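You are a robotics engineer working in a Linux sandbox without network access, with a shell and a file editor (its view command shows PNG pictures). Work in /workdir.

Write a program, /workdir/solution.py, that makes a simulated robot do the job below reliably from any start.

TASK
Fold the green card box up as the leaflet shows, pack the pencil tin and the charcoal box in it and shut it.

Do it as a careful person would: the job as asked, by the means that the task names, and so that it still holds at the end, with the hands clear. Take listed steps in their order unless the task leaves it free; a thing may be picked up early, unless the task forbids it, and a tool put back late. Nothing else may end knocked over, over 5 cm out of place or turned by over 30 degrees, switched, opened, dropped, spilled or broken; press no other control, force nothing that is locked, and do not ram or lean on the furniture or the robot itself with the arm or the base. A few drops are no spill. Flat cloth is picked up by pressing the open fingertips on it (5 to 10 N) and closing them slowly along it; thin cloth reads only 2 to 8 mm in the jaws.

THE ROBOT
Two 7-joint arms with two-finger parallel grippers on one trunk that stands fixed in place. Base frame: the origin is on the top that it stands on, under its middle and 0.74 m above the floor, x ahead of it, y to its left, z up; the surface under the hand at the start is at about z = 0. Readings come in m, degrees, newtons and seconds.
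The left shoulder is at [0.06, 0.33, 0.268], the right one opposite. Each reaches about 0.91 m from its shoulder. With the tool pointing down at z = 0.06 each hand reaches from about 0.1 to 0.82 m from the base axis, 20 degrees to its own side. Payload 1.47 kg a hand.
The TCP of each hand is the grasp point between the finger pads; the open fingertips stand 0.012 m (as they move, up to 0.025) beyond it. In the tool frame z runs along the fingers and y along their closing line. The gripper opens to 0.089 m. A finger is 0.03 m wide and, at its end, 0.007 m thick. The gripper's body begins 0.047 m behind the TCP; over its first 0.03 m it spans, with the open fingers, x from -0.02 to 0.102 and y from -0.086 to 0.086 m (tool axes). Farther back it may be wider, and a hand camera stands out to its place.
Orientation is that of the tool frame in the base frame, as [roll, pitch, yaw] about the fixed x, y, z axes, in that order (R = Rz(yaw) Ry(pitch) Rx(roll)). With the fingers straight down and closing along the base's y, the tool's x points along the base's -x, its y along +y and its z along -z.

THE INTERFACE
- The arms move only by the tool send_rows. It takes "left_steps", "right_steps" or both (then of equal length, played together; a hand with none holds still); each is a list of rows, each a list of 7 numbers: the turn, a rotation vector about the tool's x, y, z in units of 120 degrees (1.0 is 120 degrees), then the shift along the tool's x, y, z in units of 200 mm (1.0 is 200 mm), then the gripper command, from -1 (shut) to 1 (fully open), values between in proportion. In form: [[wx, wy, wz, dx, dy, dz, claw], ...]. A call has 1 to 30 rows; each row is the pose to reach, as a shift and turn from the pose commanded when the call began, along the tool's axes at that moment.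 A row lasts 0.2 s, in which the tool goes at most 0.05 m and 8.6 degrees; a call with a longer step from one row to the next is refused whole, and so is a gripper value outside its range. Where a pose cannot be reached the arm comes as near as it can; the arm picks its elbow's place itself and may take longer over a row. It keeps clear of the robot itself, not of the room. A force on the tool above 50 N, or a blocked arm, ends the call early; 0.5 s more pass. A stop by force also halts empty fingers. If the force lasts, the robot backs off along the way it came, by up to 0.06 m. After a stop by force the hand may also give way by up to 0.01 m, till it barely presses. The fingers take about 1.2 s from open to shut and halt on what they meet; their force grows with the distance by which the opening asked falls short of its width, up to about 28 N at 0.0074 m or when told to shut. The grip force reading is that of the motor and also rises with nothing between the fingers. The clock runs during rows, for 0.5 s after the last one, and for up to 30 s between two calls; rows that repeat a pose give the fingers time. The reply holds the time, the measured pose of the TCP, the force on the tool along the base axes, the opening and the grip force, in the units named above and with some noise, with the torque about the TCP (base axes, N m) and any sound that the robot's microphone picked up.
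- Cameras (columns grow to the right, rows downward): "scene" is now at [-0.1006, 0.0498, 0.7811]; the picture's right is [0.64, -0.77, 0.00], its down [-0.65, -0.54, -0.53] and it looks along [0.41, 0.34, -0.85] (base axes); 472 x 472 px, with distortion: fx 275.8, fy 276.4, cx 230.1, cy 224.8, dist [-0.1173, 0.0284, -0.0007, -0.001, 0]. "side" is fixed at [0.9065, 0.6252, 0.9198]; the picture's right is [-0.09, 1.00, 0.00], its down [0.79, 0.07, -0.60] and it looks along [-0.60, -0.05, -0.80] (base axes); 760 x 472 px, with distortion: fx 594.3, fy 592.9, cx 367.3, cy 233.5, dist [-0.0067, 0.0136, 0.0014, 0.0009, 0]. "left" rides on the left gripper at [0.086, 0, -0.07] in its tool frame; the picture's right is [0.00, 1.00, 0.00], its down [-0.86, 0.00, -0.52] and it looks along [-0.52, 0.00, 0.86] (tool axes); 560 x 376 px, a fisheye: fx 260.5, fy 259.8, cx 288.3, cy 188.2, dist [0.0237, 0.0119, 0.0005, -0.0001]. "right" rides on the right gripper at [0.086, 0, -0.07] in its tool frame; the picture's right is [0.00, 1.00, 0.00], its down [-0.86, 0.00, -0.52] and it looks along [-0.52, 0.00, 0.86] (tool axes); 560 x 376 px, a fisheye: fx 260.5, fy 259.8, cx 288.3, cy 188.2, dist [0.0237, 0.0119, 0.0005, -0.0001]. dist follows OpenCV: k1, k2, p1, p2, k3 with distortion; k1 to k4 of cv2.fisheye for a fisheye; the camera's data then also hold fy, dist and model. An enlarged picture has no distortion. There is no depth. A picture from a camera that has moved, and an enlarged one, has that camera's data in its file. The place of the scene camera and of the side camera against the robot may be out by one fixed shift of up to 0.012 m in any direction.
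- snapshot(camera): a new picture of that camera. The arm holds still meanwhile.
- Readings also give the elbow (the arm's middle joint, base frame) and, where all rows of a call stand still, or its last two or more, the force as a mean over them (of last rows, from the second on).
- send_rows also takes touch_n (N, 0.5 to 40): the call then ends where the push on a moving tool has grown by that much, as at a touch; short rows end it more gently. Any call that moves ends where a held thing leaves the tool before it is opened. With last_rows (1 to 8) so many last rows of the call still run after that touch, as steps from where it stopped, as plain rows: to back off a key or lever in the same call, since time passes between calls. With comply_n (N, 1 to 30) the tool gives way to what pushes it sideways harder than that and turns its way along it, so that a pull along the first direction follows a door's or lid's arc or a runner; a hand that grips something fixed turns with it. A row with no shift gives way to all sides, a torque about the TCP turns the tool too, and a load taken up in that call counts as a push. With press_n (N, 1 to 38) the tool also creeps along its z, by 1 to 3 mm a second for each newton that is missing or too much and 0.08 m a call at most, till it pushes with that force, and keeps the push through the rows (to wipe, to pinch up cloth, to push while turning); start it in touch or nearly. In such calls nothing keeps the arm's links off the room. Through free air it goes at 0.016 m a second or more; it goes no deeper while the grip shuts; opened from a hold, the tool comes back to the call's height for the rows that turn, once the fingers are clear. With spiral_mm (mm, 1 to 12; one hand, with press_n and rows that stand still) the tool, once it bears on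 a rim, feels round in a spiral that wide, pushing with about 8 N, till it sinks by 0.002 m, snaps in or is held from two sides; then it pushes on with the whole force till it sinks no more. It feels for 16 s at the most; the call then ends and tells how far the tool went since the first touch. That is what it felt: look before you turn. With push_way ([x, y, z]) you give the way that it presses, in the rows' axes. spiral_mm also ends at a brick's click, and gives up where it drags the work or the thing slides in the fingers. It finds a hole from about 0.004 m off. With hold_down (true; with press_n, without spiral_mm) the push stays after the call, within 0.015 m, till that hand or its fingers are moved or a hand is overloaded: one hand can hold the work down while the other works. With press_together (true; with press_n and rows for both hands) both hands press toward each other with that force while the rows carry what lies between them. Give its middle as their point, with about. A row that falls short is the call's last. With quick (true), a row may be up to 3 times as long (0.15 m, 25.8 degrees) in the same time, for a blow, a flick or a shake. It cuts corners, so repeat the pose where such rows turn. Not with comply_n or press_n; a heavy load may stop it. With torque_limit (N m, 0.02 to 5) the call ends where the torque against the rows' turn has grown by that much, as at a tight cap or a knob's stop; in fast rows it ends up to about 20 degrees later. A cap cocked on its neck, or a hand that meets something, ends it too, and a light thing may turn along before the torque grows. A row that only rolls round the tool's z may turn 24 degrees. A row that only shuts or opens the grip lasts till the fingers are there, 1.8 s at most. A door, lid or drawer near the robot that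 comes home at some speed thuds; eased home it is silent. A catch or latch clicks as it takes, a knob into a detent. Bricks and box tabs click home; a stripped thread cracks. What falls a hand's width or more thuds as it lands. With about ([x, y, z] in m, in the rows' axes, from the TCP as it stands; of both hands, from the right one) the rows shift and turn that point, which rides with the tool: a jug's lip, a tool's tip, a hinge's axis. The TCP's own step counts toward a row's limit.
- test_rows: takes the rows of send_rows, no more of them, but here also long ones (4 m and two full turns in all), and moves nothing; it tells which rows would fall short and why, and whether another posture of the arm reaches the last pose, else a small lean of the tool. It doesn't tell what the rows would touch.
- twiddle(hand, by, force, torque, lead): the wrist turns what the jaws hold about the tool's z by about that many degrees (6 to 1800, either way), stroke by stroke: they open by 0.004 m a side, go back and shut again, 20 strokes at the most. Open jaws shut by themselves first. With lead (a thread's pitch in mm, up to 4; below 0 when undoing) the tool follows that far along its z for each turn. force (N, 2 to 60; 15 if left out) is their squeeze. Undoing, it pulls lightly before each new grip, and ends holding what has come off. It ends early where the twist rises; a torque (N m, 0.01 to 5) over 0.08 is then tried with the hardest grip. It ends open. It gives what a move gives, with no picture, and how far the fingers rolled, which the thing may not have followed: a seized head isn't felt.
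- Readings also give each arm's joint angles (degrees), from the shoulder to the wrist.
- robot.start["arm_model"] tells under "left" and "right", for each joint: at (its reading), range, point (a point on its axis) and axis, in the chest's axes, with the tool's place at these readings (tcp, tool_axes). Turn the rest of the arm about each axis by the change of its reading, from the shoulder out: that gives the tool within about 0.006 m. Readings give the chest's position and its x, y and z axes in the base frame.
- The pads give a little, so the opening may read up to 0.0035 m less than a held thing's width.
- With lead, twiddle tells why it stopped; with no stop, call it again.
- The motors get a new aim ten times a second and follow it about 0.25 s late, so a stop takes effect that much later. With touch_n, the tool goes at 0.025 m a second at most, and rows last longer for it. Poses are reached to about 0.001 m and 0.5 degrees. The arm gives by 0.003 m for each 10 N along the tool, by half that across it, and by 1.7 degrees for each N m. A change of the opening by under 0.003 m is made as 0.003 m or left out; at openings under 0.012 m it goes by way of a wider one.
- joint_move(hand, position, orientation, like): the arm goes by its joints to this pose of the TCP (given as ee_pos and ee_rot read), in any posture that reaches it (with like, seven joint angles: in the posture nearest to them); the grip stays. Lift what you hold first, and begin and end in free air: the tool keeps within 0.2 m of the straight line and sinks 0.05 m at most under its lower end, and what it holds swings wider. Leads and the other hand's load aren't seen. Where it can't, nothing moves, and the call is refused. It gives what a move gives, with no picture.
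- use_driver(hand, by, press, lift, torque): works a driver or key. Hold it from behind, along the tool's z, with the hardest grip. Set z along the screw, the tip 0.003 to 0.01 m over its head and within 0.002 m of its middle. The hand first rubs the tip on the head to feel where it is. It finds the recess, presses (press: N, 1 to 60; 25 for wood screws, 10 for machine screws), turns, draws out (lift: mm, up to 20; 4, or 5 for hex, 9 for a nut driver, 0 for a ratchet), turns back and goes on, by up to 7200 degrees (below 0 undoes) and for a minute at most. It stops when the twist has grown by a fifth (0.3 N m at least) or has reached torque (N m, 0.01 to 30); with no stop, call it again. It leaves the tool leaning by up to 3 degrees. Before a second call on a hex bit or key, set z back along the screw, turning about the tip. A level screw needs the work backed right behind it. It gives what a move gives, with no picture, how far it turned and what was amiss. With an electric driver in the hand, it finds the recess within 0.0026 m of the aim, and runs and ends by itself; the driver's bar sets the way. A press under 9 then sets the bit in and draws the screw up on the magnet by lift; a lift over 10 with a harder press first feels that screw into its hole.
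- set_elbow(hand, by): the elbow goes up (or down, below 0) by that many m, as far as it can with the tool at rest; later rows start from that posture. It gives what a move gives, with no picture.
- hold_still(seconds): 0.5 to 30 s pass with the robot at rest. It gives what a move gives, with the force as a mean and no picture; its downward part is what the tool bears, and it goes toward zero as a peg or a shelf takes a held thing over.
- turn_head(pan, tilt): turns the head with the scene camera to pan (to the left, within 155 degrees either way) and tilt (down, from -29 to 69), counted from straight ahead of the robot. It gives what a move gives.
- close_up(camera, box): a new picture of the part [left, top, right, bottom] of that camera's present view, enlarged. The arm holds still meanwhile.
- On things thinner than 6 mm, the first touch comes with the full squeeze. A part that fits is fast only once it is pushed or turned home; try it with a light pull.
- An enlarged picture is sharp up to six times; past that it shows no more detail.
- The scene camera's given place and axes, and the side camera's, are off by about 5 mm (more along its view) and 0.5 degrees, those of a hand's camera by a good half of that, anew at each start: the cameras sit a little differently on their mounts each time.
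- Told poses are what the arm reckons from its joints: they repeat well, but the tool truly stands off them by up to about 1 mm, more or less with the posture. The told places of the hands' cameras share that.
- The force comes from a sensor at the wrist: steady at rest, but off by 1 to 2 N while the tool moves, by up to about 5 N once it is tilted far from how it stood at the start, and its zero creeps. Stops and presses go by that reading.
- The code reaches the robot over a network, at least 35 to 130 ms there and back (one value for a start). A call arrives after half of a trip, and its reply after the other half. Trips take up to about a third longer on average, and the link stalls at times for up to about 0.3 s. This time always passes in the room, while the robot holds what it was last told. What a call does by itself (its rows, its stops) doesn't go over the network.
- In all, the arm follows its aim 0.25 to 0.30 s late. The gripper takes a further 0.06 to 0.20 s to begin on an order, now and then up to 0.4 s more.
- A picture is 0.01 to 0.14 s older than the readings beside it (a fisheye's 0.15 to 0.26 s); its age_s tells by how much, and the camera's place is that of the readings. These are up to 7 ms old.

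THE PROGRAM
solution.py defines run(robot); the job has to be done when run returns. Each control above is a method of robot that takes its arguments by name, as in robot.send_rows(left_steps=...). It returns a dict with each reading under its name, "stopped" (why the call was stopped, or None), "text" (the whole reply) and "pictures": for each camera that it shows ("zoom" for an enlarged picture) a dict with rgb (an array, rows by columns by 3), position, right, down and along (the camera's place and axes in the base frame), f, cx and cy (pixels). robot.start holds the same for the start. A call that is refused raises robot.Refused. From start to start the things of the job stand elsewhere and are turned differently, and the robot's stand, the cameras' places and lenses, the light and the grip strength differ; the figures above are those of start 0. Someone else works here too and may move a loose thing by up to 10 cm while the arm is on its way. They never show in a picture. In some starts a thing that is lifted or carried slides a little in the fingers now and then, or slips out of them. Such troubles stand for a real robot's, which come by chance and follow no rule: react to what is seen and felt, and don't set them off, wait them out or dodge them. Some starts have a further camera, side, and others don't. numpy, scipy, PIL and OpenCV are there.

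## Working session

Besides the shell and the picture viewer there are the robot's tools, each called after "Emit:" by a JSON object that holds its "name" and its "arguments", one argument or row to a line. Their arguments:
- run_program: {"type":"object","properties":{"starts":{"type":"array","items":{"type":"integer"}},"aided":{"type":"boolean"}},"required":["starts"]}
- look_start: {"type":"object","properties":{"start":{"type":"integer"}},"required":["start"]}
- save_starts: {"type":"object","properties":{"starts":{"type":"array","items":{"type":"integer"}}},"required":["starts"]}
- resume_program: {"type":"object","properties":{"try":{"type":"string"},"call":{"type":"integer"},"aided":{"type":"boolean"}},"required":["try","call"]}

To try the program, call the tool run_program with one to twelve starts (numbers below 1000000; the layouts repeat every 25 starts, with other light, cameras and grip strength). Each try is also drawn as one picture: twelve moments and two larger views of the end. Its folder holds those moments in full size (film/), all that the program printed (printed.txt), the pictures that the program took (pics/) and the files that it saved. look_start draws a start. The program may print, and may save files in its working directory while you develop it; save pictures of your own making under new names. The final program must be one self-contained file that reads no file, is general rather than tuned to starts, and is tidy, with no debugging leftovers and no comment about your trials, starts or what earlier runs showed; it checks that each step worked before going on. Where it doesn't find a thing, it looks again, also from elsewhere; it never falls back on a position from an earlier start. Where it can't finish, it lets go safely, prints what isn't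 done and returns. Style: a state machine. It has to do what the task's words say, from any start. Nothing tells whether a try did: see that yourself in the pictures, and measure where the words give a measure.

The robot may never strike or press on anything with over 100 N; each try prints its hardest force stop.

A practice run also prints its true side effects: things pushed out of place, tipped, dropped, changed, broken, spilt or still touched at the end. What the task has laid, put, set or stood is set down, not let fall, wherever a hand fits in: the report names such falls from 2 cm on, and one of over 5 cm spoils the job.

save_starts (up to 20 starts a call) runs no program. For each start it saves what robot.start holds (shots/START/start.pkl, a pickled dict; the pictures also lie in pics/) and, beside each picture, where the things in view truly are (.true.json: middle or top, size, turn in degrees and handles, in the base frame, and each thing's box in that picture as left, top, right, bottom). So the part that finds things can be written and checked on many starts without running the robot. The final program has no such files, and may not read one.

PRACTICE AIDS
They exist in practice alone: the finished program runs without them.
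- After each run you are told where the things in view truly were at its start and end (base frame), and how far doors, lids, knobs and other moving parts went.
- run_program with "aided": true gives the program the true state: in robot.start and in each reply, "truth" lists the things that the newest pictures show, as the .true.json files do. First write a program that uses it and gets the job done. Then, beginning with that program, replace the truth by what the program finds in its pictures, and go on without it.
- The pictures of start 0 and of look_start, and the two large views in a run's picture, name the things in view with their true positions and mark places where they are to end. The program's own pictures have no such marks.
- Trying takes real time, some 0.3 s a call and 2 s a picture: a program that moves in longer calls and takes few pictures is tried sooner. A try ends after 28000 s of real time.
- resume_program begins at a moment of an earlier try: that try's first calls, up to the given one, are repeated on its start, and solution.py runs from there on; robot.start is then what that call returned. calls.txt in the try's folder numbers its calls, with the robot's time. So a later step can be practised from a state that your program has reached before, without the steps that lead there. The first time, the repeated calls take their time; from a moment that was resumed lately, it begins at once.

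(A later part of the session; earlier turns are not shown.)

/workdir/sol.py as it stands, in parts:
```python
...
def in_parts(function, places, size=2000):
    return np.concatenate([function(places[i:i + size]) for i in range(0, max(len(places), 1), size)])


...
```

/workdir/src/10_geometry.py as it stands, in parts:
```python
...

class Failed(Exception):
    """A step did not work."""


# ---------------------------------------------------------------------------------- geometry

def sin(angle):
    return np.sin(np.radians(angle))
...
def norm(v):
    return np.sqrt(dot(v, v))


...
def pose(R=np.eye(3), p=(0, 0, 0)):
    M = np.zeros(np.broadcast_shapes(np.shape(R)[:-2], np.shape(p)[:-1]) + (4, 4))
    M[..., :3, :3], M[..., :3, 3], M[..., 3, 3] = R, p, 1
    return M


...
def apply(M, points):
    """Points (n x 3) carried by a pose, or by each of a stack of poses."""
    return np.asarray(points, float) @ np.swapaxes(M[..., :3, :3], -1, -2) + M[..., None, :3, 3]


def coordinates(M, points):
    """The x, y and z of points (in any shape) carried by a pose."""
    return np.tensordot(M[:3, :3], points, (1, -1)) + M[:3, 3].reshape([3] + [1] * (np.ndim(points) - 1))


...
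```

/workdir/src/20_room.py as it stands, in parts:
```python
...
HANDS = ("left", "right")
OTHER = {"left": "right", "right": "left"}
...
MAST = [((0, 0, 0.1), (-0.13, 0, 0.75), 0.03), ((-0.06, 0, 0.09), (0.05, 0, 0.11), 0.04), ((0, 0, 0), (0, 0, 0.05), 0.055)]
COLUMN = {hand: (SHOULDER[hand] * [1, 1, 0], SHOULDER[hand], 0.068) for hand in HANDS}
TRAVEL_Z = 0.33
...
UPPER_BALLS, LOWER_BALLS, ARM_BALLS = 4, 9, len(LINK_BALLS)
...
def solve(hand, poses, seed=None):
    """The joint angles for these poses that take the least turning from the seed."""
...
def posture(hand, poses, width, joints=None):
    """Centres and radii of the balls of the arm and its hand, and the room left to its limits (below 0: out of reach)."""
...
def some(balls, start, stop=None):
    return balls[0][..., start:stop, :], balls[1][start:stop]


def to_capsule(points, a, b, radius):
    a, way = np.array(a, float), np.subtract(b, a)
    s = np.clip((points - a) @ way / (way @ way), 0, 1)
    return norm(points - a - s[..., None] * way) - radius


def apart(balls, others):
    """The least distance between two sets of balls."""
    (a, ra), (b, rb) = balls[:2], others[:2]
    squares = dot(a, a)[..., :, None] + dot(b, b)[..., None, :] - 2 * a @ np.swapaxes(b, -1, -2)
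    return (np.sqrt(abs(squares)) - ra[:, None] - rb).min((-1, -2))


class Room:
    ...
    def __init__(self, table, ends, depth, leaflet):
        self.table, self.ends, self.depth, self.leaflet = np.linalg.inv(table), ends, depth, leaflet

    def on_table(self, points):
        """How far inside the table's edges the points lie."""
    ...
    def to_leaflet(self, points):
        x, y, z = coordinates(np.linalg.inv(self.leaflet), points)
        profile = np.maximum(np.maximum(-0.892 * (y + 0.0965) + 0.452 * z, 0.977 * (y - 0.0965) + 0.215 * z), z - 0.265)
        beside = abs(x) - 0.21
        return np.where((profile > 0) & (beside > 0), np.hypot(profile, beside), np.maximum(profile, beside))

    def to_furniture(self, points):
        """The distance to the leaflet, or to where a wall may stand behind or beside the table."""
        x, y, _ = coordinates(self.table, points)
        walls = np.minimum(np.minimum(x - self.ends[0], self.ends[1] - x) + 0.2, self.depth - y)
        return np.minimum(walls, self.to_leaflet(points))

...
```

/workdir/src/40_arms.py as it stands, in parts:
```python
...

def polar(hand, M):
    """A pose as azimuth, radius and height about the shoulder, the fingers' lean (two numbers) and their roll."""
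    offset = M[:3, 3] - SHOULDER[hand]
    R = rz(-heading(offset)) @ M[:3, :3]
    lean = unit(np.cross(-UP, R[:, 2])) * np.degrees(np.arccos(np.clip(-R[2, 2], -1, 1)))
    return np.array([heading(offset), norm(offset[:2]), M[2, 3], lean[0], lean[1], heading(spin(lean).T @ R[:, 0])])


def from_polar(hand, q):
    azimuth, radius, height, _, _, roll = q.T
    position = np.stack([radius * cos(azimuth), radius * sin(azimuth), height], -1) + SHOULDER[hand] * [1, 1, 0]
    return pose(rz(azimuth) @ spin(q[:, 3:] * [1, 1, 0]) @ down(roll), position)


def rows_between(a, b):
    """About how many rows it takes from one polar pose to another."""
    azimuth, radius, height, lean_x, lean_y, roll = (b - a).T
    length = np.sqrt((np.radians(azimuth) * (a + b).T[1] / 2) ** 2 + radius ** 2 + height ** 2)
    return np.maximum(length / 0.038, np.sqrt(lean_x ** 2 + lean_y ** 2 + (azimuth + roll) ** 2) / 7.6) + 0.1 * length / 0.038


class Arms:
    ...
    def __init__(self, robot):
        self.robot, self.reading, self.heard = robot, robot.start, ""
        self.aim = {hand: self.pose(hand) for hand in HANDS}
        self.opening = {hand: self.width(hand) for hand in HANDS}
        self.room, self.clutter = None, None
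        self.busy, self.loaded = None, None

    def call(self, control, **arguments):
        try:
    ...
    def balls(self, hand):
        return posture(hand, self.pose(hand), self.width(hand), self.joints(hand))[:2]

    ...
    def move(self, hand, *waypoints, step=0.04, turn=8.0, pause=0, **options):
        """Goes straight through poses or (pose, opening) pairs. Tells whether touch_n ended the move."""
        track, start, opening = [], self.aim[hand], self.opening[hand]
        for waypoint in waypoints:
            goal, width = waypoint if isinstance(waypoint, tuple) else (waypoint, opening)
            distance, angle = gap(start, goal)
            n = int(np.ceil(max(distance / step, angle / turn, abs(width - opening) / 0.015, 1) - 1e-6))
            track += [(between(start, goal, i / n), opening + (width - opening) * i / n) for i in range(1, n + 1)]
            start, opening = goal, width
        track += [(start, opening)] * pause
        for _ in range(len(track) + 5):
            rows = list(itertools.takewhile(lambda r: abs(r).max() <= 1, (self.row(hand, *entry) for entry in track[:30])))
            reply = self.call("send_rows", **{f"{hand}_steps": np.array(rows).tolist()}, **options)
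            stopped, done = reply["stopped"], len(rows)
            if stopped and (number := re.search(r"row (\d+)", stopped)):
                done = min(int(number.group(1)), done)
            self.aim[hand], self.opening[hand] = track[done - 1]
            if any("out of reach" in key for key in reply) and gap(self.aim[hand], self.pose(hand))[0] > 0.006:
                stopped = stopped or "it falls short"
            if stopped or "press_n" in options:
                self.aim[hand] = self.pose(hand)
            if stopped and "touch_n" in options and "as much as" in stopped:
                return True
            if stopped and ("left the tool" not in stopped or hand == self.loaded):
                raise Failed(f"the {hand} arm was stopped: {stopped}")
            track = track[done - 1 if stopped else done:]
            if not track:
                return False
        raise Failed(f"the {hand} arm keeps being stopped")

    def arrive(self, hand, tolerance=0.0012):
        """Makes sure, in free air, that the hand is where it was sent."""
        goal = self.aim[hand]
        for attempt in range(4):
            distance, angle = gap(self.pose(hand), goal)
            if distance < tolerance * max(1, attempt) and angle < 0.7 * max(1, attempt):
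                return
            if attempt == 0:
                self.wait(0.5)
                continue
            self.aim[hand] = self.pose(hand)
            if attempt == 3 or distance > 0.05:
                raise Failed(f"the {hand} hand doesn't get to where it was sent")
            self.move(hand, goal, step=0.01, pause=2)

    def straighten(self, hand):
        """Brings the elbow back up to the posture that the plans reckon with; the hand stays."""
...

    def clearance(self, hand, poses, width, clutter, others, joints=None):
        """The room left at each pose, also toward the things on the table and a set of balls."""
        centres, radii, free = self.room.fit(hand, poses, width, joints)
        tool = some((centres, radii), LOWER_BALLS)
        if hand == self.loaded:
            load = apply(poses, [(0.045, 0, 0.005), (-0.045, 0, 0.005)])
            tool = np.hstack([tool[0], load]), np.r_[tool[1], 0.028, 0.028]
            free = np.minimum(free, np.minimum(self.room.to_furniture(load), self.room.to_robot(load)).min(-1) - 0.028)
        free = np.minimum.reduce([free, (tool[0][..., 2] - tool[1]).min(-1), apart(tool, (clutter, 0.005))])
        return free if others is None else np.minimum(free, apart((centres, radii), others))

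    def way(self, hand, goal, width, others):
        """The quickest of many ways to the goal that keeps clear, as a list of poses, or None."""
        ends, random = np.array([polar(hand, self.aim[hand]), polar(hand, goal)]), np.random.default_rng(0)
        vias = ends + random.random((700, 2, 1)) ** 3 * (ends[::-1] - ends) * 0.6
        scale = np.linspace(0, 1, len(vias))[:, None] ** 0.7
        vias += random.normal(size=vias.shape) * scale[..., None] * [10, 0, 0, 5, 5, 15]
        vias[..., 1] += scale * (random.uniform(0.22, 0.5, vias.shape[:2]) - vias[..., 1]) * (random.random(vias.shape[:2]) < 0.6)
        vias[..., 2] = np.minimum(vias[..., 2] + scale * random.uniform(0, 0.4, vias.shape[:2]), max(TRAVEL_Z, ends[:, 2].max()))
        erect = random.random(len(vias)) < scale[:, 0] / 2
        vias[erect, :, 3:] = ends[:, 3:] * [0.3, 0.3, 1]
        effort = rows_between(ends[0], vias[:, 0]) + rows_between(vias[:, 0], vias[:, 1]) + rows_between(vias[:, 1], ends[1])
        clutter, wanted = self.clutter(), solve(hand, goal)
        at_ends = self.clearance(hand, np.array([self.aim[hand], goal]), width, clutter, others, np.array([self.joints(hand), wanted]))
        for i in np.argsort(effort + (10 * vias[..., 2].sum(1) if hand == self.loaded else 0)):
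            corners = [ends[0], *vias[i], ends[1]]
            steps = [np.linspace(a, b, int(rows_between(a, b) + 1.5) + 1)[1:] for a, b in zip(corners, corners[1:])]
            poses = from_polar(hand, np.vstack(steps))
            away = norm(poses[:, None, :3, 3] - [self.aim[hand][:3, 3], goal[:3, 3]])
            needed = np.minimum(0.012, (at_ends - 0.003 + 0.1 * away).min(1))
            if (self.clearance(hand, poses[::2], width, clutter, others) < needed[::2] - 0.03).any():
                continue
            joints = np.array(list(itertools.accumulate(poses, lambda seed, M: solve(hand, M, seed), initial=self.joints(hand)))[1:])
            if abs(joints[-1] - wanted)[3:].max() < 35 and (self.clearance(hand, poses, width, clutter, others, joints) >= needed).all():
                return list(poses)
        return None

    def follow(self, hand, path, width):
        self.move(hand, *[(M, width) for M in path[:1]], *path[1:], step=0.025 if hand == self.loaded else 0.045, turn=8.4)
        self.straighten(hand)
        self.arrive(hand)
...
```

```bash
cd /workdir && cat src/70_job.py dev.py; cat fk.py lg.sh
```

```text
# ---------------------------------------------------------------------------------- the state machine

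STEPS = (("right side", "left side"), ("right back ear", "left back ear"), ("right front ear", "left front ear"),
         ("front wall",), ("right wing", "left wing"), ("flap",), ("back wall",), ("pencil tin",), ("charcoal box",), ("lid",))
GOOD_ANGLES = {"side": (85, 95), "ear": (86, 110), "wing": (88, 104), "flap": (45, 80), "back wall": (32, 75),
               "front wall": (84, 95), "wall top": (78, 98), "inner wall": (84, 102), "lid": (87, 100)}
TRIES = 6


class Job:
    """Each state is a method that does its part and returns the next state."""

    def __init__(self, robot):
        self.arms = Arms(robot)
        self.eyes = Eyes(self.arms)
        self.hands = Hands(self.arms, self.eyes)
        self.done, self.station, self.obstacle = set(), None, None
        self.failures, self.moves = 0, 0

    def remaining(self):
        return [names for group in STEPS if (names := [name for name in group if name not in self.done])]

    def survey(self):
        for hand in HANDS:
            self.arms.lift(hand, TRAVEL_Z)
        self.eyes.survey()
        return self.choose

    def choose(self):
        """Picks the next step and where to do it."""
        if not self.remaining():
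            return self.finish
        now, *later = self.remaining()
        eyes = self.eyes
        self.station = find_station(self.arms.room, eyes.angles, eyes.loose(), place_of(eyes.box()), now, sum(later, []))
        self.obstacle = next((name for name, place in eyes.loose().items() if self.station.room_for(name, place[None])[0] < 0.01), None)
        if (self.obstacle or len(self.station.route) > 1) and self.hands.release():
            eyes.look_at_box()
            return self.choose
        if self.obstacle:
            return self.clear
        if len(self.station.route) > 1:
            return self.shift_box
        return self.pack if self.station.name in ITEMS else self.crease

    def clear(self):
        """Puts a loose thing out of the way."""
        self.count_move()
        self.park(self.obstacle, HANDS)
        return self.choose

    def shift_box(self):
        self.count_move()
        if len(wall_grips(self.eyes.angles)):
            self.hands.slide(self.station.route)
            self.eyes.look_at_box()
        else:
            self.hands.drag(self.station.route)
        return self.choose

    def crease(self):
        hands, station = self.hands, self.station
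        kind = station.name.split()[-1]
        if station.name in ("back wall", "lid"):
            if hands.release():
                self.eyes.look_at_box()
                return self.choose
            (hands.lid if kind == "lid" else hands.back_wall)(station)
            return self.check
        if hands.hold(station):
            self.eyes.look_at_box()
        if norm(self.eyes.box()[:2, 3] - station.place[:2]) > 0.012:
            raise Failed("the box is not where it was")
        {"ear": hands.ear, "wall": hands.front_wall}.get(kind, hands.fold)(station)
        return self.check

    def check(self):
        """Looks whether the creases of the last step stand as they should."""
        name, result = self.station.name, self.station.stage.result
        self.eyes.look_at_box(result)
        for panel in (panel for panel in result if panel == name or name == "front wall" and "wall" in panel):
            low, high = GOOD_ANGLES.get(panel) or GOOD_ANGLES[panel.split()[-1]]
            if not low <= self.eyes.angles[panel] <= high:
                raise Failed(f"the {panel} stands at {self.eyes.angles[panel]:.0f} degrees")
        return self.step_done(name)

    def pack(self):
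        hands, name, hand = self.hands, self.station.name, self.station.hands[WORKING]
        if hands.release():
            self.eyes.look_at_box()
            return self.choose
        grasps = item_grasps(name, [0])[:2]
        if hands.grasp_room(name, hand, grasps, self.eyes.items[name][None]).max() < 0.004:
            self.count_move()
            self.park(name, [hand])
            return self.choose
        hands.pick(name, hand, grasps)
        target = self.eyes.box() @ shift(y=PACKED_Y[name], z=CARD)
        hands.put(name, hand, target @ tip(self.station.turns[0], (0, 0, 0.003), ITEMS[name][1]), 0.075)
        self.eyes.check_packed(name, place_of(target))
        return self.step_done(name)

    def park(self, name, takers):
        """Moves a loose thing to where it is in nobody's way and one of these hands can take it up."""
        hands, room, eyes = self.hands, self.arms.room, self.eyes
        start, grasps = eyes.items[name], item_grasps(name, (0, 15, -15, 30, -30))
        places = np.array([(x, y, start[2] + turn) for x in np.arange(-0.2, 0.8, 0.03) for y in np.arange(-0.9, 0.9, 0.03)
                           for turn in range(0, 360, 30)])
        corners = apply(flat(places), rectangle(*ITEMS[name][:2]))
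        places = places[np.minimum(room.on_table(corners), room.to_furniture(corners)).min(-1) > 0.03]
        takeable = [in_parts(lambda part: hands.grasp_room(name, taker, grasps[:2], part).max(1), places) for taker in takers]
        places = places[np.max(takeable, 0) > AMPLE]
        away = np.minimum(self.station.room_for(name, places), near_item(name, places, eyes.solid_points(without=name)))
        places, away = places[away > 0.025], away[away > 0.025]
        cost = norm((places - start) * [1, 1, 0]) + 0.0005 * abs(wrap(places[:, 2] - start[2])) + 3 * np.maximum(0.16 - away, 0)
        options = []
        for hand in HANDS:
            free = np.minimum(hands.grasp_room(name, hand, grasps, start[None])[0], ENOUGH)
            for i in np.argsort(-free, kind="stable")[:min(4, (free > 0).sum())]:
                there = in_parts(lambda part: hands.grasp_room(name, hand, grasps[i, None], part)[:, 0], places)
                options += [(cost[k] + cramped(free[i]) + 0.005 * i, hand, i, k) for k in np.nonzero(there > ENOUGH)[0]]
        if not options:
            raise Failed(f"found no way to move the {name}")
        _, hand, i, k = min(options)
        hands.pick(name, hand, grasps[i, None])
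        hands.put(name, hand, flat(places[k]) @ grasps[i], 0.04)
        eyes.remember(name, places[k])

    def count_move(self):
        self.moves += 1
        if self.moves > 25:
            raise Failed("things don't come to lie where they should")

    def step_done(self, name):
        self.done.add(name)
        self.failures = self.moves = 0
        return self.choose

    def recover(self):
        """After a failure: hands off, then a fresh look at everything."""
        self.let_go()
        if self.arms.room is None:
            return self.survey
        self.eyes.look_at_box(self.station.stage.result if self.station else {})
        return self.choose

    def let_go(self):
        arms = self.arms
        if hand := arms.loaded:
            arms.loaded = None
            if arms.width(hand) > 0.02:
                arms.move(hand, shift(z=0.02 - arms.pose(hand)[2, 3]) @ arms.pose(hand), step=0.005, touch_n=3)
        for hand in HANDS:
            if not self.hands.holding or hand != self.hands.holding[0]:
                arms.aim[hand] = arms.pose(hand)
                if arms.reading[f"{hand}_grip_force"] > 10 and arms.width(hand) > 0.0005:
                    arms.grip(hand, arms.width(hand) + 0.015)
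                arms.lift(hand, 0.12)
        self.hands.release()
        self.eyes.tie(None)
        arms.busy = None

    def finish(self):
        self.let_go()


def run(robot):
    job = Job(robot)
    state = job.survey
    while state:
        try:
            state = state()
        except Failed as failure:
            print(f"Trouble: {failure}.")
            job.failures += 1
            state = job.recover if job.failures < TRIES else job.finish if job.failures == TRIES else None
    missing = sum(job.remaining(), [])
    print(f"Not done: {', '.join(missing)}." if missing else "The box is folded, packed and shut.")
"""development wrapper: logging, aided eyes, pickles for resuming"""
import sys,os,pickle,time,inspect,traceback
sys.path.insert(0,'/workdir')
import numpy as np, sol
from sol import *
from geo import boxpose
np.set_printoptions(precision=3,suppress=True,linewidth=250)
TH={}; N=[0]; JOB=[None]; T0=time.time()
NAME={'lid flap':'flap','right lid wing':'right wing','left lid wing':'left wing'}
def note(r):
    for t in r.get('truth') or []: TH[t['name'].replace('green card box ','')]=t
def true_angles(): return {NAME.get(n,n):t['now'] for n,t in TH.items() if 'now' in t}
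def true_place():
    c,a=boxpose(TH); y=TH['green card box']['yaw']; a=np.degrees(a)
    return np.array([*c,y+np.clip(wrap(a-y),-.5,.5)])
def pl(t): return np.array([*t['centre'][:2],t['yaw']])
ab=lambda n:''.join(w[0] for w in n.split()).upper()
last={}
def changed():
    out=[]
    for n,v in sorted(true_angles().items()):
        if abs(v-last.get(n,0))>0.9: out.append(f'{ab(n)}={v:.0f}'); last[n]=v
    return ' '.join(out)
def st(p): return f"({p[0]*1000:.0f},{p[1]*1000:.0f},{p[2]:.1f})"
_call=Arms.call
def call(self,control,**k):
    r=_call(self,control,**k); N[0]+=1; note(r)
    fr=[f for f in inspect.stack(0) if f.filename.endswith('sol.py')]
    who=[f for f in fr if f.function not in('call','move','wait','grip','lift','follow','arrive','shot','straighten')]
    tag='<'.join(f.function for f in who[:2])+f':{who[0].lineno}' if who else ''
    h=[x for x in HANDS if x+'_steps' in k]; s=f"  {N[0]} t={self.reading['time']:.0f} {control[:4]} {tag}"
    if h: LAST[0]=h[0]
    h=LAST[0]; j=JOB[0]
    if j and j.eyes.place is not None and control in('send_rows','hold_still'):
        Bi=np.linalg.inv(j.eyes.box()); M=self.pose(h); w=self.width(h); t=apply(Bi@M,[tip_offset(w)])[0]*1000
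        el=norm(posture(h,M,w)[0]-self.balls(h)[0]).max()*1000
        s+=f" {h[0]} tip={np.round(t,1)} F={np.round(Bi[:3,:3]@self.force(h),1)} w={w*1000:.1f}"+(f" el={el:.0f}" if el>40 else '')
        if self.busy and self.busy!=h: s+=f" O={np.round(Bi[:3,:3]@self.force(self.busy)).astype(int)}"
    if TH: s+=' '+changed()
    for kk in r:
        if 'out of reach' in kk or kk=='heard': s+=f' !!{kk[:30]} {str(r[kk])[:30]}'
    if r.get('stopped') and 'as much as' not in r['stopped']: s+=' STOP '+r['stopped'][11:90]
    print(s); return r
LAST=['left']
Arms.call=call
def keep(shot,kind,eyes,**extra):
    pickle.dump(dict(picture=shot.picture,balls=shot.balls,hand=shot.hand,truth=dict(TH),kind=kind,place=place_of(eyes.box()) if eyes.place is not None else None,angles=dict(eyes.angles),reading={k:v for k,v in eyes.arms.reading.items() if k not in('pictures','text','truth')},**extra),open(f'shot_{N[0]:03d}.pkl','wb'))
class TrueEyes(Eyes):
    def survey(self):
        from offl import nominal_room
        c=TH['green card box']['centre']; s=1 if (c[1]<0 or c[0]<0.1) else 0
        self.arms.room=nominal_room(s,TH,None); self.place=true_place(); self.items={n:pl(TH[n]) for n in ITEMS}
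        keep(self.shot('scene'),'scene',self)
        pts=apply(self.box(),card_points(self.angles,0.05)); h=HANDS
        for rolls in((-100,-50),(-25,25),(50,100)):
            shot=self.view(pts,h,rolls); h=[shot.hand]; keep(shot,'calib',self)
        self.mounts[shot.hand]=1; self.place=true_place()
    def look_at_box(self,result={}):
        self.angles.update(result); shot=self.view(apply(self.box(),card_points(self.angles,0.05))); keep(shot,'box',self,result=result)
        hand=self.tied[0] if self.tied else None
        self.tied=None; self.place=true_place(); self.tie(hand); self.angles.update(true_angles())
        for n in self.loose(): self.items[n]=pl(TH[n])
    def look_at_item(self,name,hand):
        shot=self.view(apply(flat(self.items[name]),rim(rectangle(*ITEMS[name]),0.02)[0]),[hand]); keep(shot,'item',self,name=name)
        self.items[name]=pl(TH[name])
    def check_packed(self,name,place):
        shot=self.view(apply(flat(place),rim(rectangle(*ITEMS[name]),0.02)[0])); keep(shot,'packed',self,name=name)
        print('PACKED',name,st(place_of(np.linalg.inv(flat(true_place()))@flat(pl(TH[name])))),TH[name]['centre'][2],TH[name]['tilt'])
        self.place=true_place()
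def dump(job,state):
    a=job.arms; keepers=(a.robot,a.reading); a.robot=None; a.reading={k:v for k,v in a.reading.items() if k!='pictures'}
    pickle.dump((job,state.__name__,N[0],dict(TH)),open(f'job_{N[0]:03d}.pkl','wb')); a.robot,a.reading=keepers
def main(robot,eyes=None,resume=None,until=None,tries=None,hook=None):
    note(robot.start)
    if eyes: sol.Eyes=eyes
    if resume:
        job,name,N[0],th=pickle.load(open(resume,'rb')); TH.update({**th,**TH}); job.arms.robot=robot; state=getattr(job,name)
    else: job=Job(robot); state=job.survey
    JOB[0]=job
    if hook: state=hook(job) or state
    while state:
        name=state.__name__; S=job.station
        if name=='choose': dump(job,state)
        elif S and name in('crease','pack','shift_box','clear'):
            print(f"# {N[0]} t={job.arms.reading['time']:.0f} {name} {job.obstacle or ''} [{S.name}] v{[x.needs[0].points[0].tolist() for x in STAGES[S.name]].index(S.stage.needs[0].points[0].tolist())} by {S.hands[1]} room={S.room*1000:.0f} at {st(place_of(job.eyes.box()))}"+(f" -> {st(S.place)}" if len(S.route)>1 else ''))
        if until and until in job.done: break
        try:
            t=time.process_time(); state=state()
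            if name=='check': print('# OK',S.name,{ab(n):round(job.eyes.angles[n]) for n in S.stage.result})
        except Failed as f:
            print(f'# TROUBLE at {N[0]} in {name}:',f); job.failures+=1
            state=job.recover if job.failures<(tries or TRIES) else job.finish if job.failures==(tries or TRIES) else None
        except Exception:
            print('# CRASH',traceback.format_exc()[-900:]); break
    print('# END missing',sum(job.remaining(),[]),f"t={job.arms.reading['time']:.0f} calls={N[0]} wall={time.time()-T0:.0f}")
def quiet(robot,**k):
    """full log to a file, only the headlines to the report"""
    import io,contextlib
    with open('log.txt','w',buffering=1) as f, contextlib.redirect_stdout(f): main(robot,**k)
    L=[l.strip() for l in open('log.txt') if l.startswith(('# TROUBLE','# END','# CRASH'))]
    print('\n'.join(L[-5:]))
"""resume a job pickle on the kinematic stand-in"""
import sys,pickle,os; sys.path.insert(0,'/workdir')
import dev; from dev import *; from geo import truth
src=open('/workdir/fake.py').read().split("r=Fake(")[0]; exec(src)
def load(path):
    job,name,n,th=pickle.load(open(path,'rb')); TH.update(th); N[0]=n
    r=Fake(0); r.r=dict(job.arms.reading); r.r={k:v for k,v in r.r.items() if k not in('truth','heard') and 'reach' not in k}; r.r['stopped']=None; r.M={h:job.arms.pose(h) for h in HANDS}; job.arms.robot=r; JOB[0]=job
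    job.eyes.__class__=E
    return job
#!/bin/bash
# lg.sh run from to : calls of a log; lg.sh run : headlines
if [ -z "$2" ]; then grep '^#' /workdir/runs/$1/log.txt | sed 's/ room=/ r/; s/^# //' | cut -c1-130; else awk -v a=$2 -v b=$3 '{n=($1=="#")?last:$1; last=n; if(n>=a&&n<=b) print}' /workdir/runs/$1/log.txt | sed 's/  */ /g; s/ send / /; s/<crease//; s/\[ /[/g; s/ \]/]/g' | cut -c1-${4:-150}; fi
```

```bash
cd /workdir && cat offl.py fake.py geo.py; ls shots | tr '\n' ' '; ls runs | tail -20 | tr '\n' ' '
```

```text
import sys,glob,time,pickle; sys.path.insert(0,'/workdir')
from sol import *
from geo import truth
np.set_printoptions(precision=3,suppress=True,linewidth=200)
ALL=sorted(int(p.split('/')[-2]) for p in glob.glob('/workdir/shots/*/start.pkl'))
def pl(t): return np.array([*t['centre'][:2],t['yaw']])
def nominal_table(s):
    if s%25 in(1,4,5): return flat((-0.12,0,-90))
    return flat((0.06,0.33,-135))@shift(0,-0.088)
def nominal_room(s,th,st):
    tb=nominal_table(s); L=flat(pl(th['leaflet']))
    P=[apply(L,rectangle(.42,.193)),apply(flat(pl(th['green card box'])),rectangle(.27,.37))]
    P+=[apply(flat(pl(th[n])),rectangle(*ITEMS[n][:2])) for n in ITEMS]+[SHOULDER[h]+rectangle(.12,.12) for h in HANDS]
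    x,y,_=coordinates(np.linalg.inv(tb),np.vstack(P))
    return Room(tb,(x.min(),x.max()),max(y.max(),0.75),L)
def world(s):
    th=truth(s); return nominal_room(s,th,None),th
def st(p): d=p[:2]-[0.06,0.33]; return f"(s{(d[0]+d[1])*70.7:.0f} t{(d[0]-d[1])*70.7:.0f} {p[2]:.0f})"
"""kinematic stand-in for the robot, to catch plain bugs"""
import sys,pickle,os; sys.path.insert(0,'/workdir')
import dev; from dev import *; from geo import truth
class Fake:
    class Refused(Exception): pass
    def __init__(s,n):
        s.start=pickle.load(open(f'shots/{n}/start.pkl','rb')); s.start['truth']=list(truth(n).values()); s.r={k:v for k,v in s.start.items() if k not in('pictures','truth')}
        s.M={h:pose(Rotation.from_euler('xyz',s.r[h+'_ee_rot'],degrees=True).as_matrix(),s.r[h+'_ee_pos']) for h in HANDS}
    def hold_still(s,seconds): return dict(s.r)
    def set_elbow(s,hand,by): s.r[hand+"_joint angles"]=solve(hand,s.M[hand])*MIRROR[hand]; return dict(s.r)
    def snapshot(s,camera): return dict(s.r,pictures=s.start['pictures'])
    def send_rows(s,**k):
        for h in HANDS:
            if h+'_steps' in k:
                R=np.array(k[h+'_steps']); P=[s.M[h]]+[s.M[h]@pose(spin(r[:3]*120),r[3:6]*.2) for r in R]
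                for a,b in zip(P,P[1:]): assert gap(a,b)[0]<.05 and gap(a,b)[1]<8.6,gap(a,b)
                q=np.array(s.r[h+'_joint angles'])*MIRROR[h]
                for M in P: q=solve(h,M,q)
                s.r[h+'_joint angles']=q*MIRROR[h]
                M=s.M[h]=P[-1]; w=(R[-1,6]+1)*.0445; s.r['time']+=.2*len(R)+.6
                who=[f.function for f in inspect.stack(0)]
                if w<.001 and 'take_wall' in who: w=.003
                if w<.001 and ('pick' in who or 'put' in who): w=.04
                F=[0,0,26] if 'press_n' in k else [0,0,0]
                if 'fold' in who or 'front_wall' in who: F=s.M[h][:3,1]*5*np.sign(dot(s.M[h][:3,1],M[:3,3]-apply(JOB[0].eyes.box(),[(0,.235*('wing' in JOB[0].station.name),0)])[0]))
                s.r.update({h+'_ee_pos':M[:3,3],h+'_ee_rot':Rotation.from_matrix(M[:3,:3]).as_euler('xyz',degrees=True),h+'_gripper_width':w,h+'_elbow':posture(h,M,w)[0][2],h+'_ft_force':F})
        return dict(s.r)
class E(TrueEyes):
    def look_at_box(self,result={}):
        self.view(apply(self.box(),card_points({**self.angles,**result},0.05))); self.angles.update(result)
    def look_at_item(self,name,hand): self.view(apply(flat(self.items[name]),rim(rectangle(*ITEMS[name]),0.02)[0]),[hand])
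    def check_packed(self,n,p): pass
r=Fake(int(sys.argv[1])); os.makedirs('/tmp/fk',exist_ok=True); os.chdir('/tmp/fk'); dev.main(r,eyes=E,tries=2)
import json,glob,pickle,numpy as np
def truth(s):
    th={}
    for f in glob.glob(f'shots/{s}/pics/*.true.json'):
        for t in json.load(open(f))['things']: th[t['name'].replace('green card box ','')]=t
    return th
def boxpose(th):
    a=np.radians(th['green card box']['yaw'])
    # refine yaw from pivots
    ps=[('right side','left side',0),('right front ear','left front ear',0),('right back ear','left back ear',0),('back wall','inner wall',np.pi/2)]
    v=0
    for p,q,o in ps:
        if p in th and q in th:
            for k in ('pivot','centre'):
                d=np.array(th[p][k][:2])-th[q][k][:2]
                v=v+complex(*d)*np.exp(-1j*o)
    if v!=0: a=np.angle(v)
    return np.array(th['green card box']['centre'][:2]),a
if __name__=='__main__':
    acc={}
    for s in sorted(int(p.split('/')[1]) for p in glob.glob('shots/*/start.pkl')):
        th=truth(s); c,a=boxpose(th)
        R=np.array([[np.cos(a),np.sin(a)],[-np.sin(a),np.cos(a)]])
        for n,t in th.items():
            if 'moves' in t or n=='inside':
                for k in ('centre','pivot','top'):
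                    if k in t: acc.setdefault((n,k),[]).append(R@(np.array(t[k][:2])-c))
                if 'handles' in t: acc.setdefault((n,'handle'),[]).append(R@(np.array(t['handles'][0][:2])-c))
                if 'axis' in t: acc.setdefault((n,'axis'),[]).append(R@(np.array(t['axis'][:2]))/1000)
    for k in sorted(acc): print(k,len(acc[k]),np.round(np.mean(acc[k],0)*1000,1),np.round(np.std(acc[k],0)*1000,1))
0 1 10 11 12 13 14 15 16 17 18 19 2 20 21 22 24 28 4 5 6 7 8 9 062_start10 062_start13 062_start6 063_start0 063_start10 064_start0 065_start10 065_start13 066_start0 066_start10 066_start6 066_start7 067_start10 068_start0 068_start10 068_start13 068_start2 068_start6 068_start7 069_start0 
```

View /workdir/start0/pics/000_scene.png

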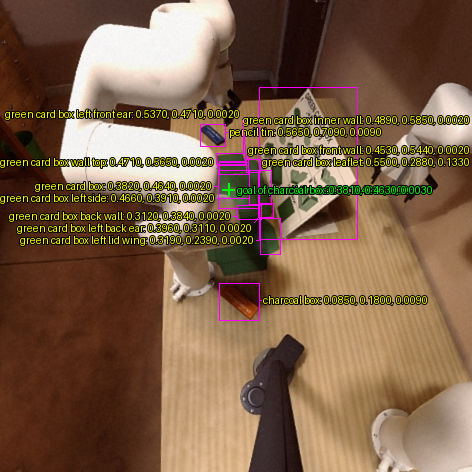

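```bash
cd /workdir && python - <<'EOF'
import re
p='src/10_geometry.py'; s=open(p).read()
s=s.replace('''class Failed(Exception):
    """A step did not work."""
''','''class Failed(Exception):
    """A step did not work."""


class Cramped(Failed):
    """An arm had less room than was reckoned with."""
''')
open(p,'w').write(s)

p='src/20_room.py'; s=open(p).read()
a=s.index('    def to_furniture(self, points):')
s=s[:a]+'''    def to_furniture(self, points, beside=0.2):
        """The distance to the leaflet, or to where a wall may stand behind or beside the table."""
        x, y, _ = coordinates(self.table, points)
        walls = np.minimum(np.minimum(x - self.ends[0], self.ends[1] - x) + beside, self.depth - y)
        return np.minimum(walls, self.to_leaflet(points))

    @staticmethod
    def to_robot(points, hands=HANDS):
        """The distance to the mast and to these arms' columns."""
        return np.minimum.reduce([to_capsule(points, *part) for part in MAST + [COLUMN[hand] for hand in hands]])

    def gaps(self, hand, poses, width, joints=None):
        """The arm's balls at these poses, and the room left to its limits, to the robot itself and to the furniture."""
        *balls, slack = posture(hand, poses, width, joints)
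        (tool, radii), (elbow, thick) = some(balls, LOWER_BALLS), some(balls, UPPER_BALLS, LOWER_BALLS)
        robot = np.minimum.reduce([(self.to_robot(tool) - radii).min(-1), (self.to_robot(elbow, []) - thick).min(-1),
                                   apart((tool, radii), some(balls, 0, UPPER_BALLS)) + 0.005])
        furniture = np.minimum((self.to_furniture(tool) - radii).min(-1), (self.to_furniture(elbow, 0.35) - thick).min(-1))
        return *balls, np.stack([slack - self.caution, robot - self.caution, furniture], -1)

    def fit(self, hand, poses, width):
        """The arm's balls at these poses, and the least room that it has."""
        centres, radii, gaps = self.gaps(hand, poses, width)
        return centres, radii, gaps.min(-1)
'''
s=s.replace('''        self.table, self.ends, self.depth, self.leaflet = np.linalg.inv(table), ends, depth, leaflet
''','''        self.table, self.ends, self.depth, self.leaflet = np.linalg.inv(table), ends, depth, leaflet
        self.caution = 0.0
''')
open(p,'w').write(s)

p='src/40_arms.py'; s=open(p).read()
s=s.replace('''def polar(hand, M):''','''# The room that a travelling arm keeps: to its limits, the robot, the furniture, the table, what is on it, the other arm.
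MARGINS = np.array([0.008, 0.014, 0.02, 0.012, 0.014, 0.028])


def polar(hand, M):''',1)
s=s.replace('''        self.busy, self.loaded = None, None
''','''        self.busy, self.loaded = None, None
        self.random = np.random.default_rng(0)
''')
s=s.replace('''                stopped = stopped or "it falls short"
            if stopped or "press_n" in options:''','''                self.aim[hand] = self.pose(hand)
                raise Cramped(f"the {hand} arm falls short")
            if stopped or "press_n" in options:''')
s=s.replace('''raise Failed(f"the {hand} hand doesn't get to where it was sent")''','''raise Cramped(f"the {hand} hand doesn't get to where it was sent")''')
a=s.index('    def clearance(')
s=s[:a]+'''    def clearance(self, hand, poses, width, clutter, others, joints=None):
        """For each pose, the room left in each of the respects that MARGINS lists; others is a set of balls or None."""
        centres, radii, gaps = self.room.gaps(hand, poses, width, joints)
        tool = some((centres, radii), LOWER_BALLS)
        if hand == self.loaded:
            load = apply(poses, [(0.045, 0, 0.005), (-0.045, 0, 0.005)])
            tool = np.hstack([tool[0], load]), np.r_[tool[1], 0.028, 0.028]
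            gaps[:, 1:] = np.minimum(gaps[:, 1:], np.stack([self.room.to_robot(load), self.room.to_furniture(load)], -1).min(1) - 0.028)
        return np.c_[gaps, (tool[0][..., 2] - tool[1]).min(-1), apart(tool, (clutter, 0.005)),
                     apart((centres, radii), others) if others else np.ones(len(poses))]

    def way(self, hand, goal, width, others):
        """The quickest of many ways to the goal that keeps clear, as a list of poses, or None."""
        ends, random = np.array([polar(hand, self.aim[hand]), polar(hand, goal)]), self.random
        vias = ends + random.random((1200, 2, 1)) ** 3 * (ends[::-1] - ends) * 0.6
        scale = np.linspace(0, 1, len(vias))[:, None] ** 0.7
        vias += random.normal(size=vias.shape) * scale[..., None] * [12, 0, 0, 5, 5, 20]
        vias[..., 1] += scale * (random.uniform(0.22, 0.55, vias.shape[:2]) - vias[..., 1]) * (random.random(vias.shape[:2]) < 0.6)
        vias[..., 2] = np.minimum(vias[..., 2] + scale * random.uniform(0, 0.4, vias.shape[:2]), max(TRAVEL_Z, ends[:, 2].max()))
        erect = random.random(len(vias)) < scale[:, 0] / 2
        vias[erect, :, 3:5] *= 0.3
        effort = rows_between(ends[0], vias[:, 0]) + rows_between(vias[:, 0], vias[:, 1]) + rows_between(vias[:, 1], ends[1])
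        clutter, wanted = self.clutter(), solve(hand, goal)
        at_ends = self.clearance(hand, np.array([self.aim[hand], goal]), width, clutter, others, np.array([self.joints(hand), wanted]))

        def keeps_clear(poses, joints=None, grace=0.0):
            away = norm(poses[:, None, :3, 3] - [self.aim[hand][:3, 3], goal[:3, 3]])
            needed = np.minimum(MARGINS, (at_ends - 0.003 + 0.12 * away[..., None]).min(1))
            return (self.clearance(hand, poses, width, clutter, others, joints) >= needed - grace).all(-1)

        fair = keeps_clear(from_polar(hand, vias.reshape(-1, 5 + 1)), grace=0.01).reshape(-1, 2).all(1)
        for i in np.nonzero(fair)[0][np.argsort((effort + (hand == self.loaded) * 30 * vias[..., 2].sum(1))[fair])]:
            corners = [ends[0], *vias[i], ends[1]]
            steps = [np.linspace(a, b, 2 * int(rows_between(a, b) + 1) + 1) for a, b in zip(corners, corners[1:])]
            poses = from_polar(hand, np.vstack(steps))
            if not keeps_clear(poses[::4], grace=0.03).all():
                continue
            joints = np.array(list(itertools.accumulate(poses, lambda seed, M: solve(hand, M, seed), initial=self.joints(hand)))[1:])
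            if abs(joints[-1] - wanted)[3:].max() < 35 and keeps_clear(poses, joints).all():
                return list(from_polar(hand, np.vstack([leg[::2] for leg in steps])))
        return None

    def follow(self, hand, path, width):
        self.move(hand, (path[0], width), *path[1:], step=0.025 if hand == self.loaded else 0.045, turn=8.4)
        self.straighten(hand)
        self.arrive(hand)

    def give_way(self, hand, balls):
        """Takes the arm to the nearest resting pose that is well clear of these balls and of the other arm."""
        now, width, other = polar(hand, self.aim[hand]), self.opening[hand], self.balls(OTHER[hand])
        rests = np.array(list(itertools.product(range(-135, 136, 15), (0.27, 0.34, 0.42, 0.5, 0.6), (0.2, TRAVEL_Z), [0], [0],
                                                {np.clip(now[5], -140, 140), now[5] / 2})))
        poses = from_polar(hand, rests)
        good = np.nonzero((self.clearance(hand, poses, width, self.clutter(), other) > MARGINS + 0.005).all(-1))[0]
        away = in_parts(lambda part: apart(posture(hand, part, width), balls), poses[good], 50)
        effort = rows_between(now, rests[good]) + 200 * np.maximum(0.07 - away, 0)
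        for i in good[away > MARGINS[-1]][np.argsort(effort[away > MARGINS[-1]])][:8]:
            if path := self.way(hand, poses[i], width, other):
                return self.follow(hand, path, width)
        raise Failed(f"the {hand} arm finds nowhere to rest")

    def make_room(self, hand, poses, width):
        """An idle other arm gives way to the hand at these poses."""
        other, (centres, radii, _) = OTHER[hand], posture(hand, np.array(poses), width)
        if other != self.busy and apart((centres, radii), self.balls(other)).min() < MARGINS[-1]:
            self.give_way(other, (centres.reshape(-1, 3), np.tile(radii, len(centres))))

    def travel(self, hand, goal, width, then=()):
        """Takes the hand to the goal. An idle other arm gives way, also to the poses that then follow."""
        other, wide = OTHER[hand], max(width, self.width(hand))
        for attempt in range(3):
            self.aim[hand] = self.pose(hand)
            try:
                self.make_room(hand, [goal, *then], wide)
                path = self.way(hand, goal, wide, self.balls(other))
                if not path and other != self.busy and (path := self.way(hand, goal, wide, None)):
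                    self.make_room(hand, [*path, *then], wide)
                if path:
                    return self.follow(hand, path, width)
            except Cramped:
                pass
        raise Cramped(f"the {hand} arm finds no clear way")
'''
s=s.replace("vias.reshape(-1, 5 + 1)","vias.reshape(-1, 6)")
open(p,'w').write(s)
EOF
grep -n "clearance\|\.fit(" src/5* src/6* src/7* dev.py p_test.py
```

```text
src/55_eyes.py:55:            free = arms.clearance(hand, poses, width, self.solid_points(), other if arms.busy else None)
src/60_skills.py:277:            free = self.arms.room.fit(choice[0], flat(route) @ choice[1], 0.035)[2]
src/60_skills.py:302:        free = np.array([arms.room.fit(hand, strokes, 0.06)[2].min(-1) for hand in HANDS])
src/60_skills.py:342:        centres, radii, free = self.arms.room.fit(hand, poses, ITEMS[name][1] + 0.028)
```

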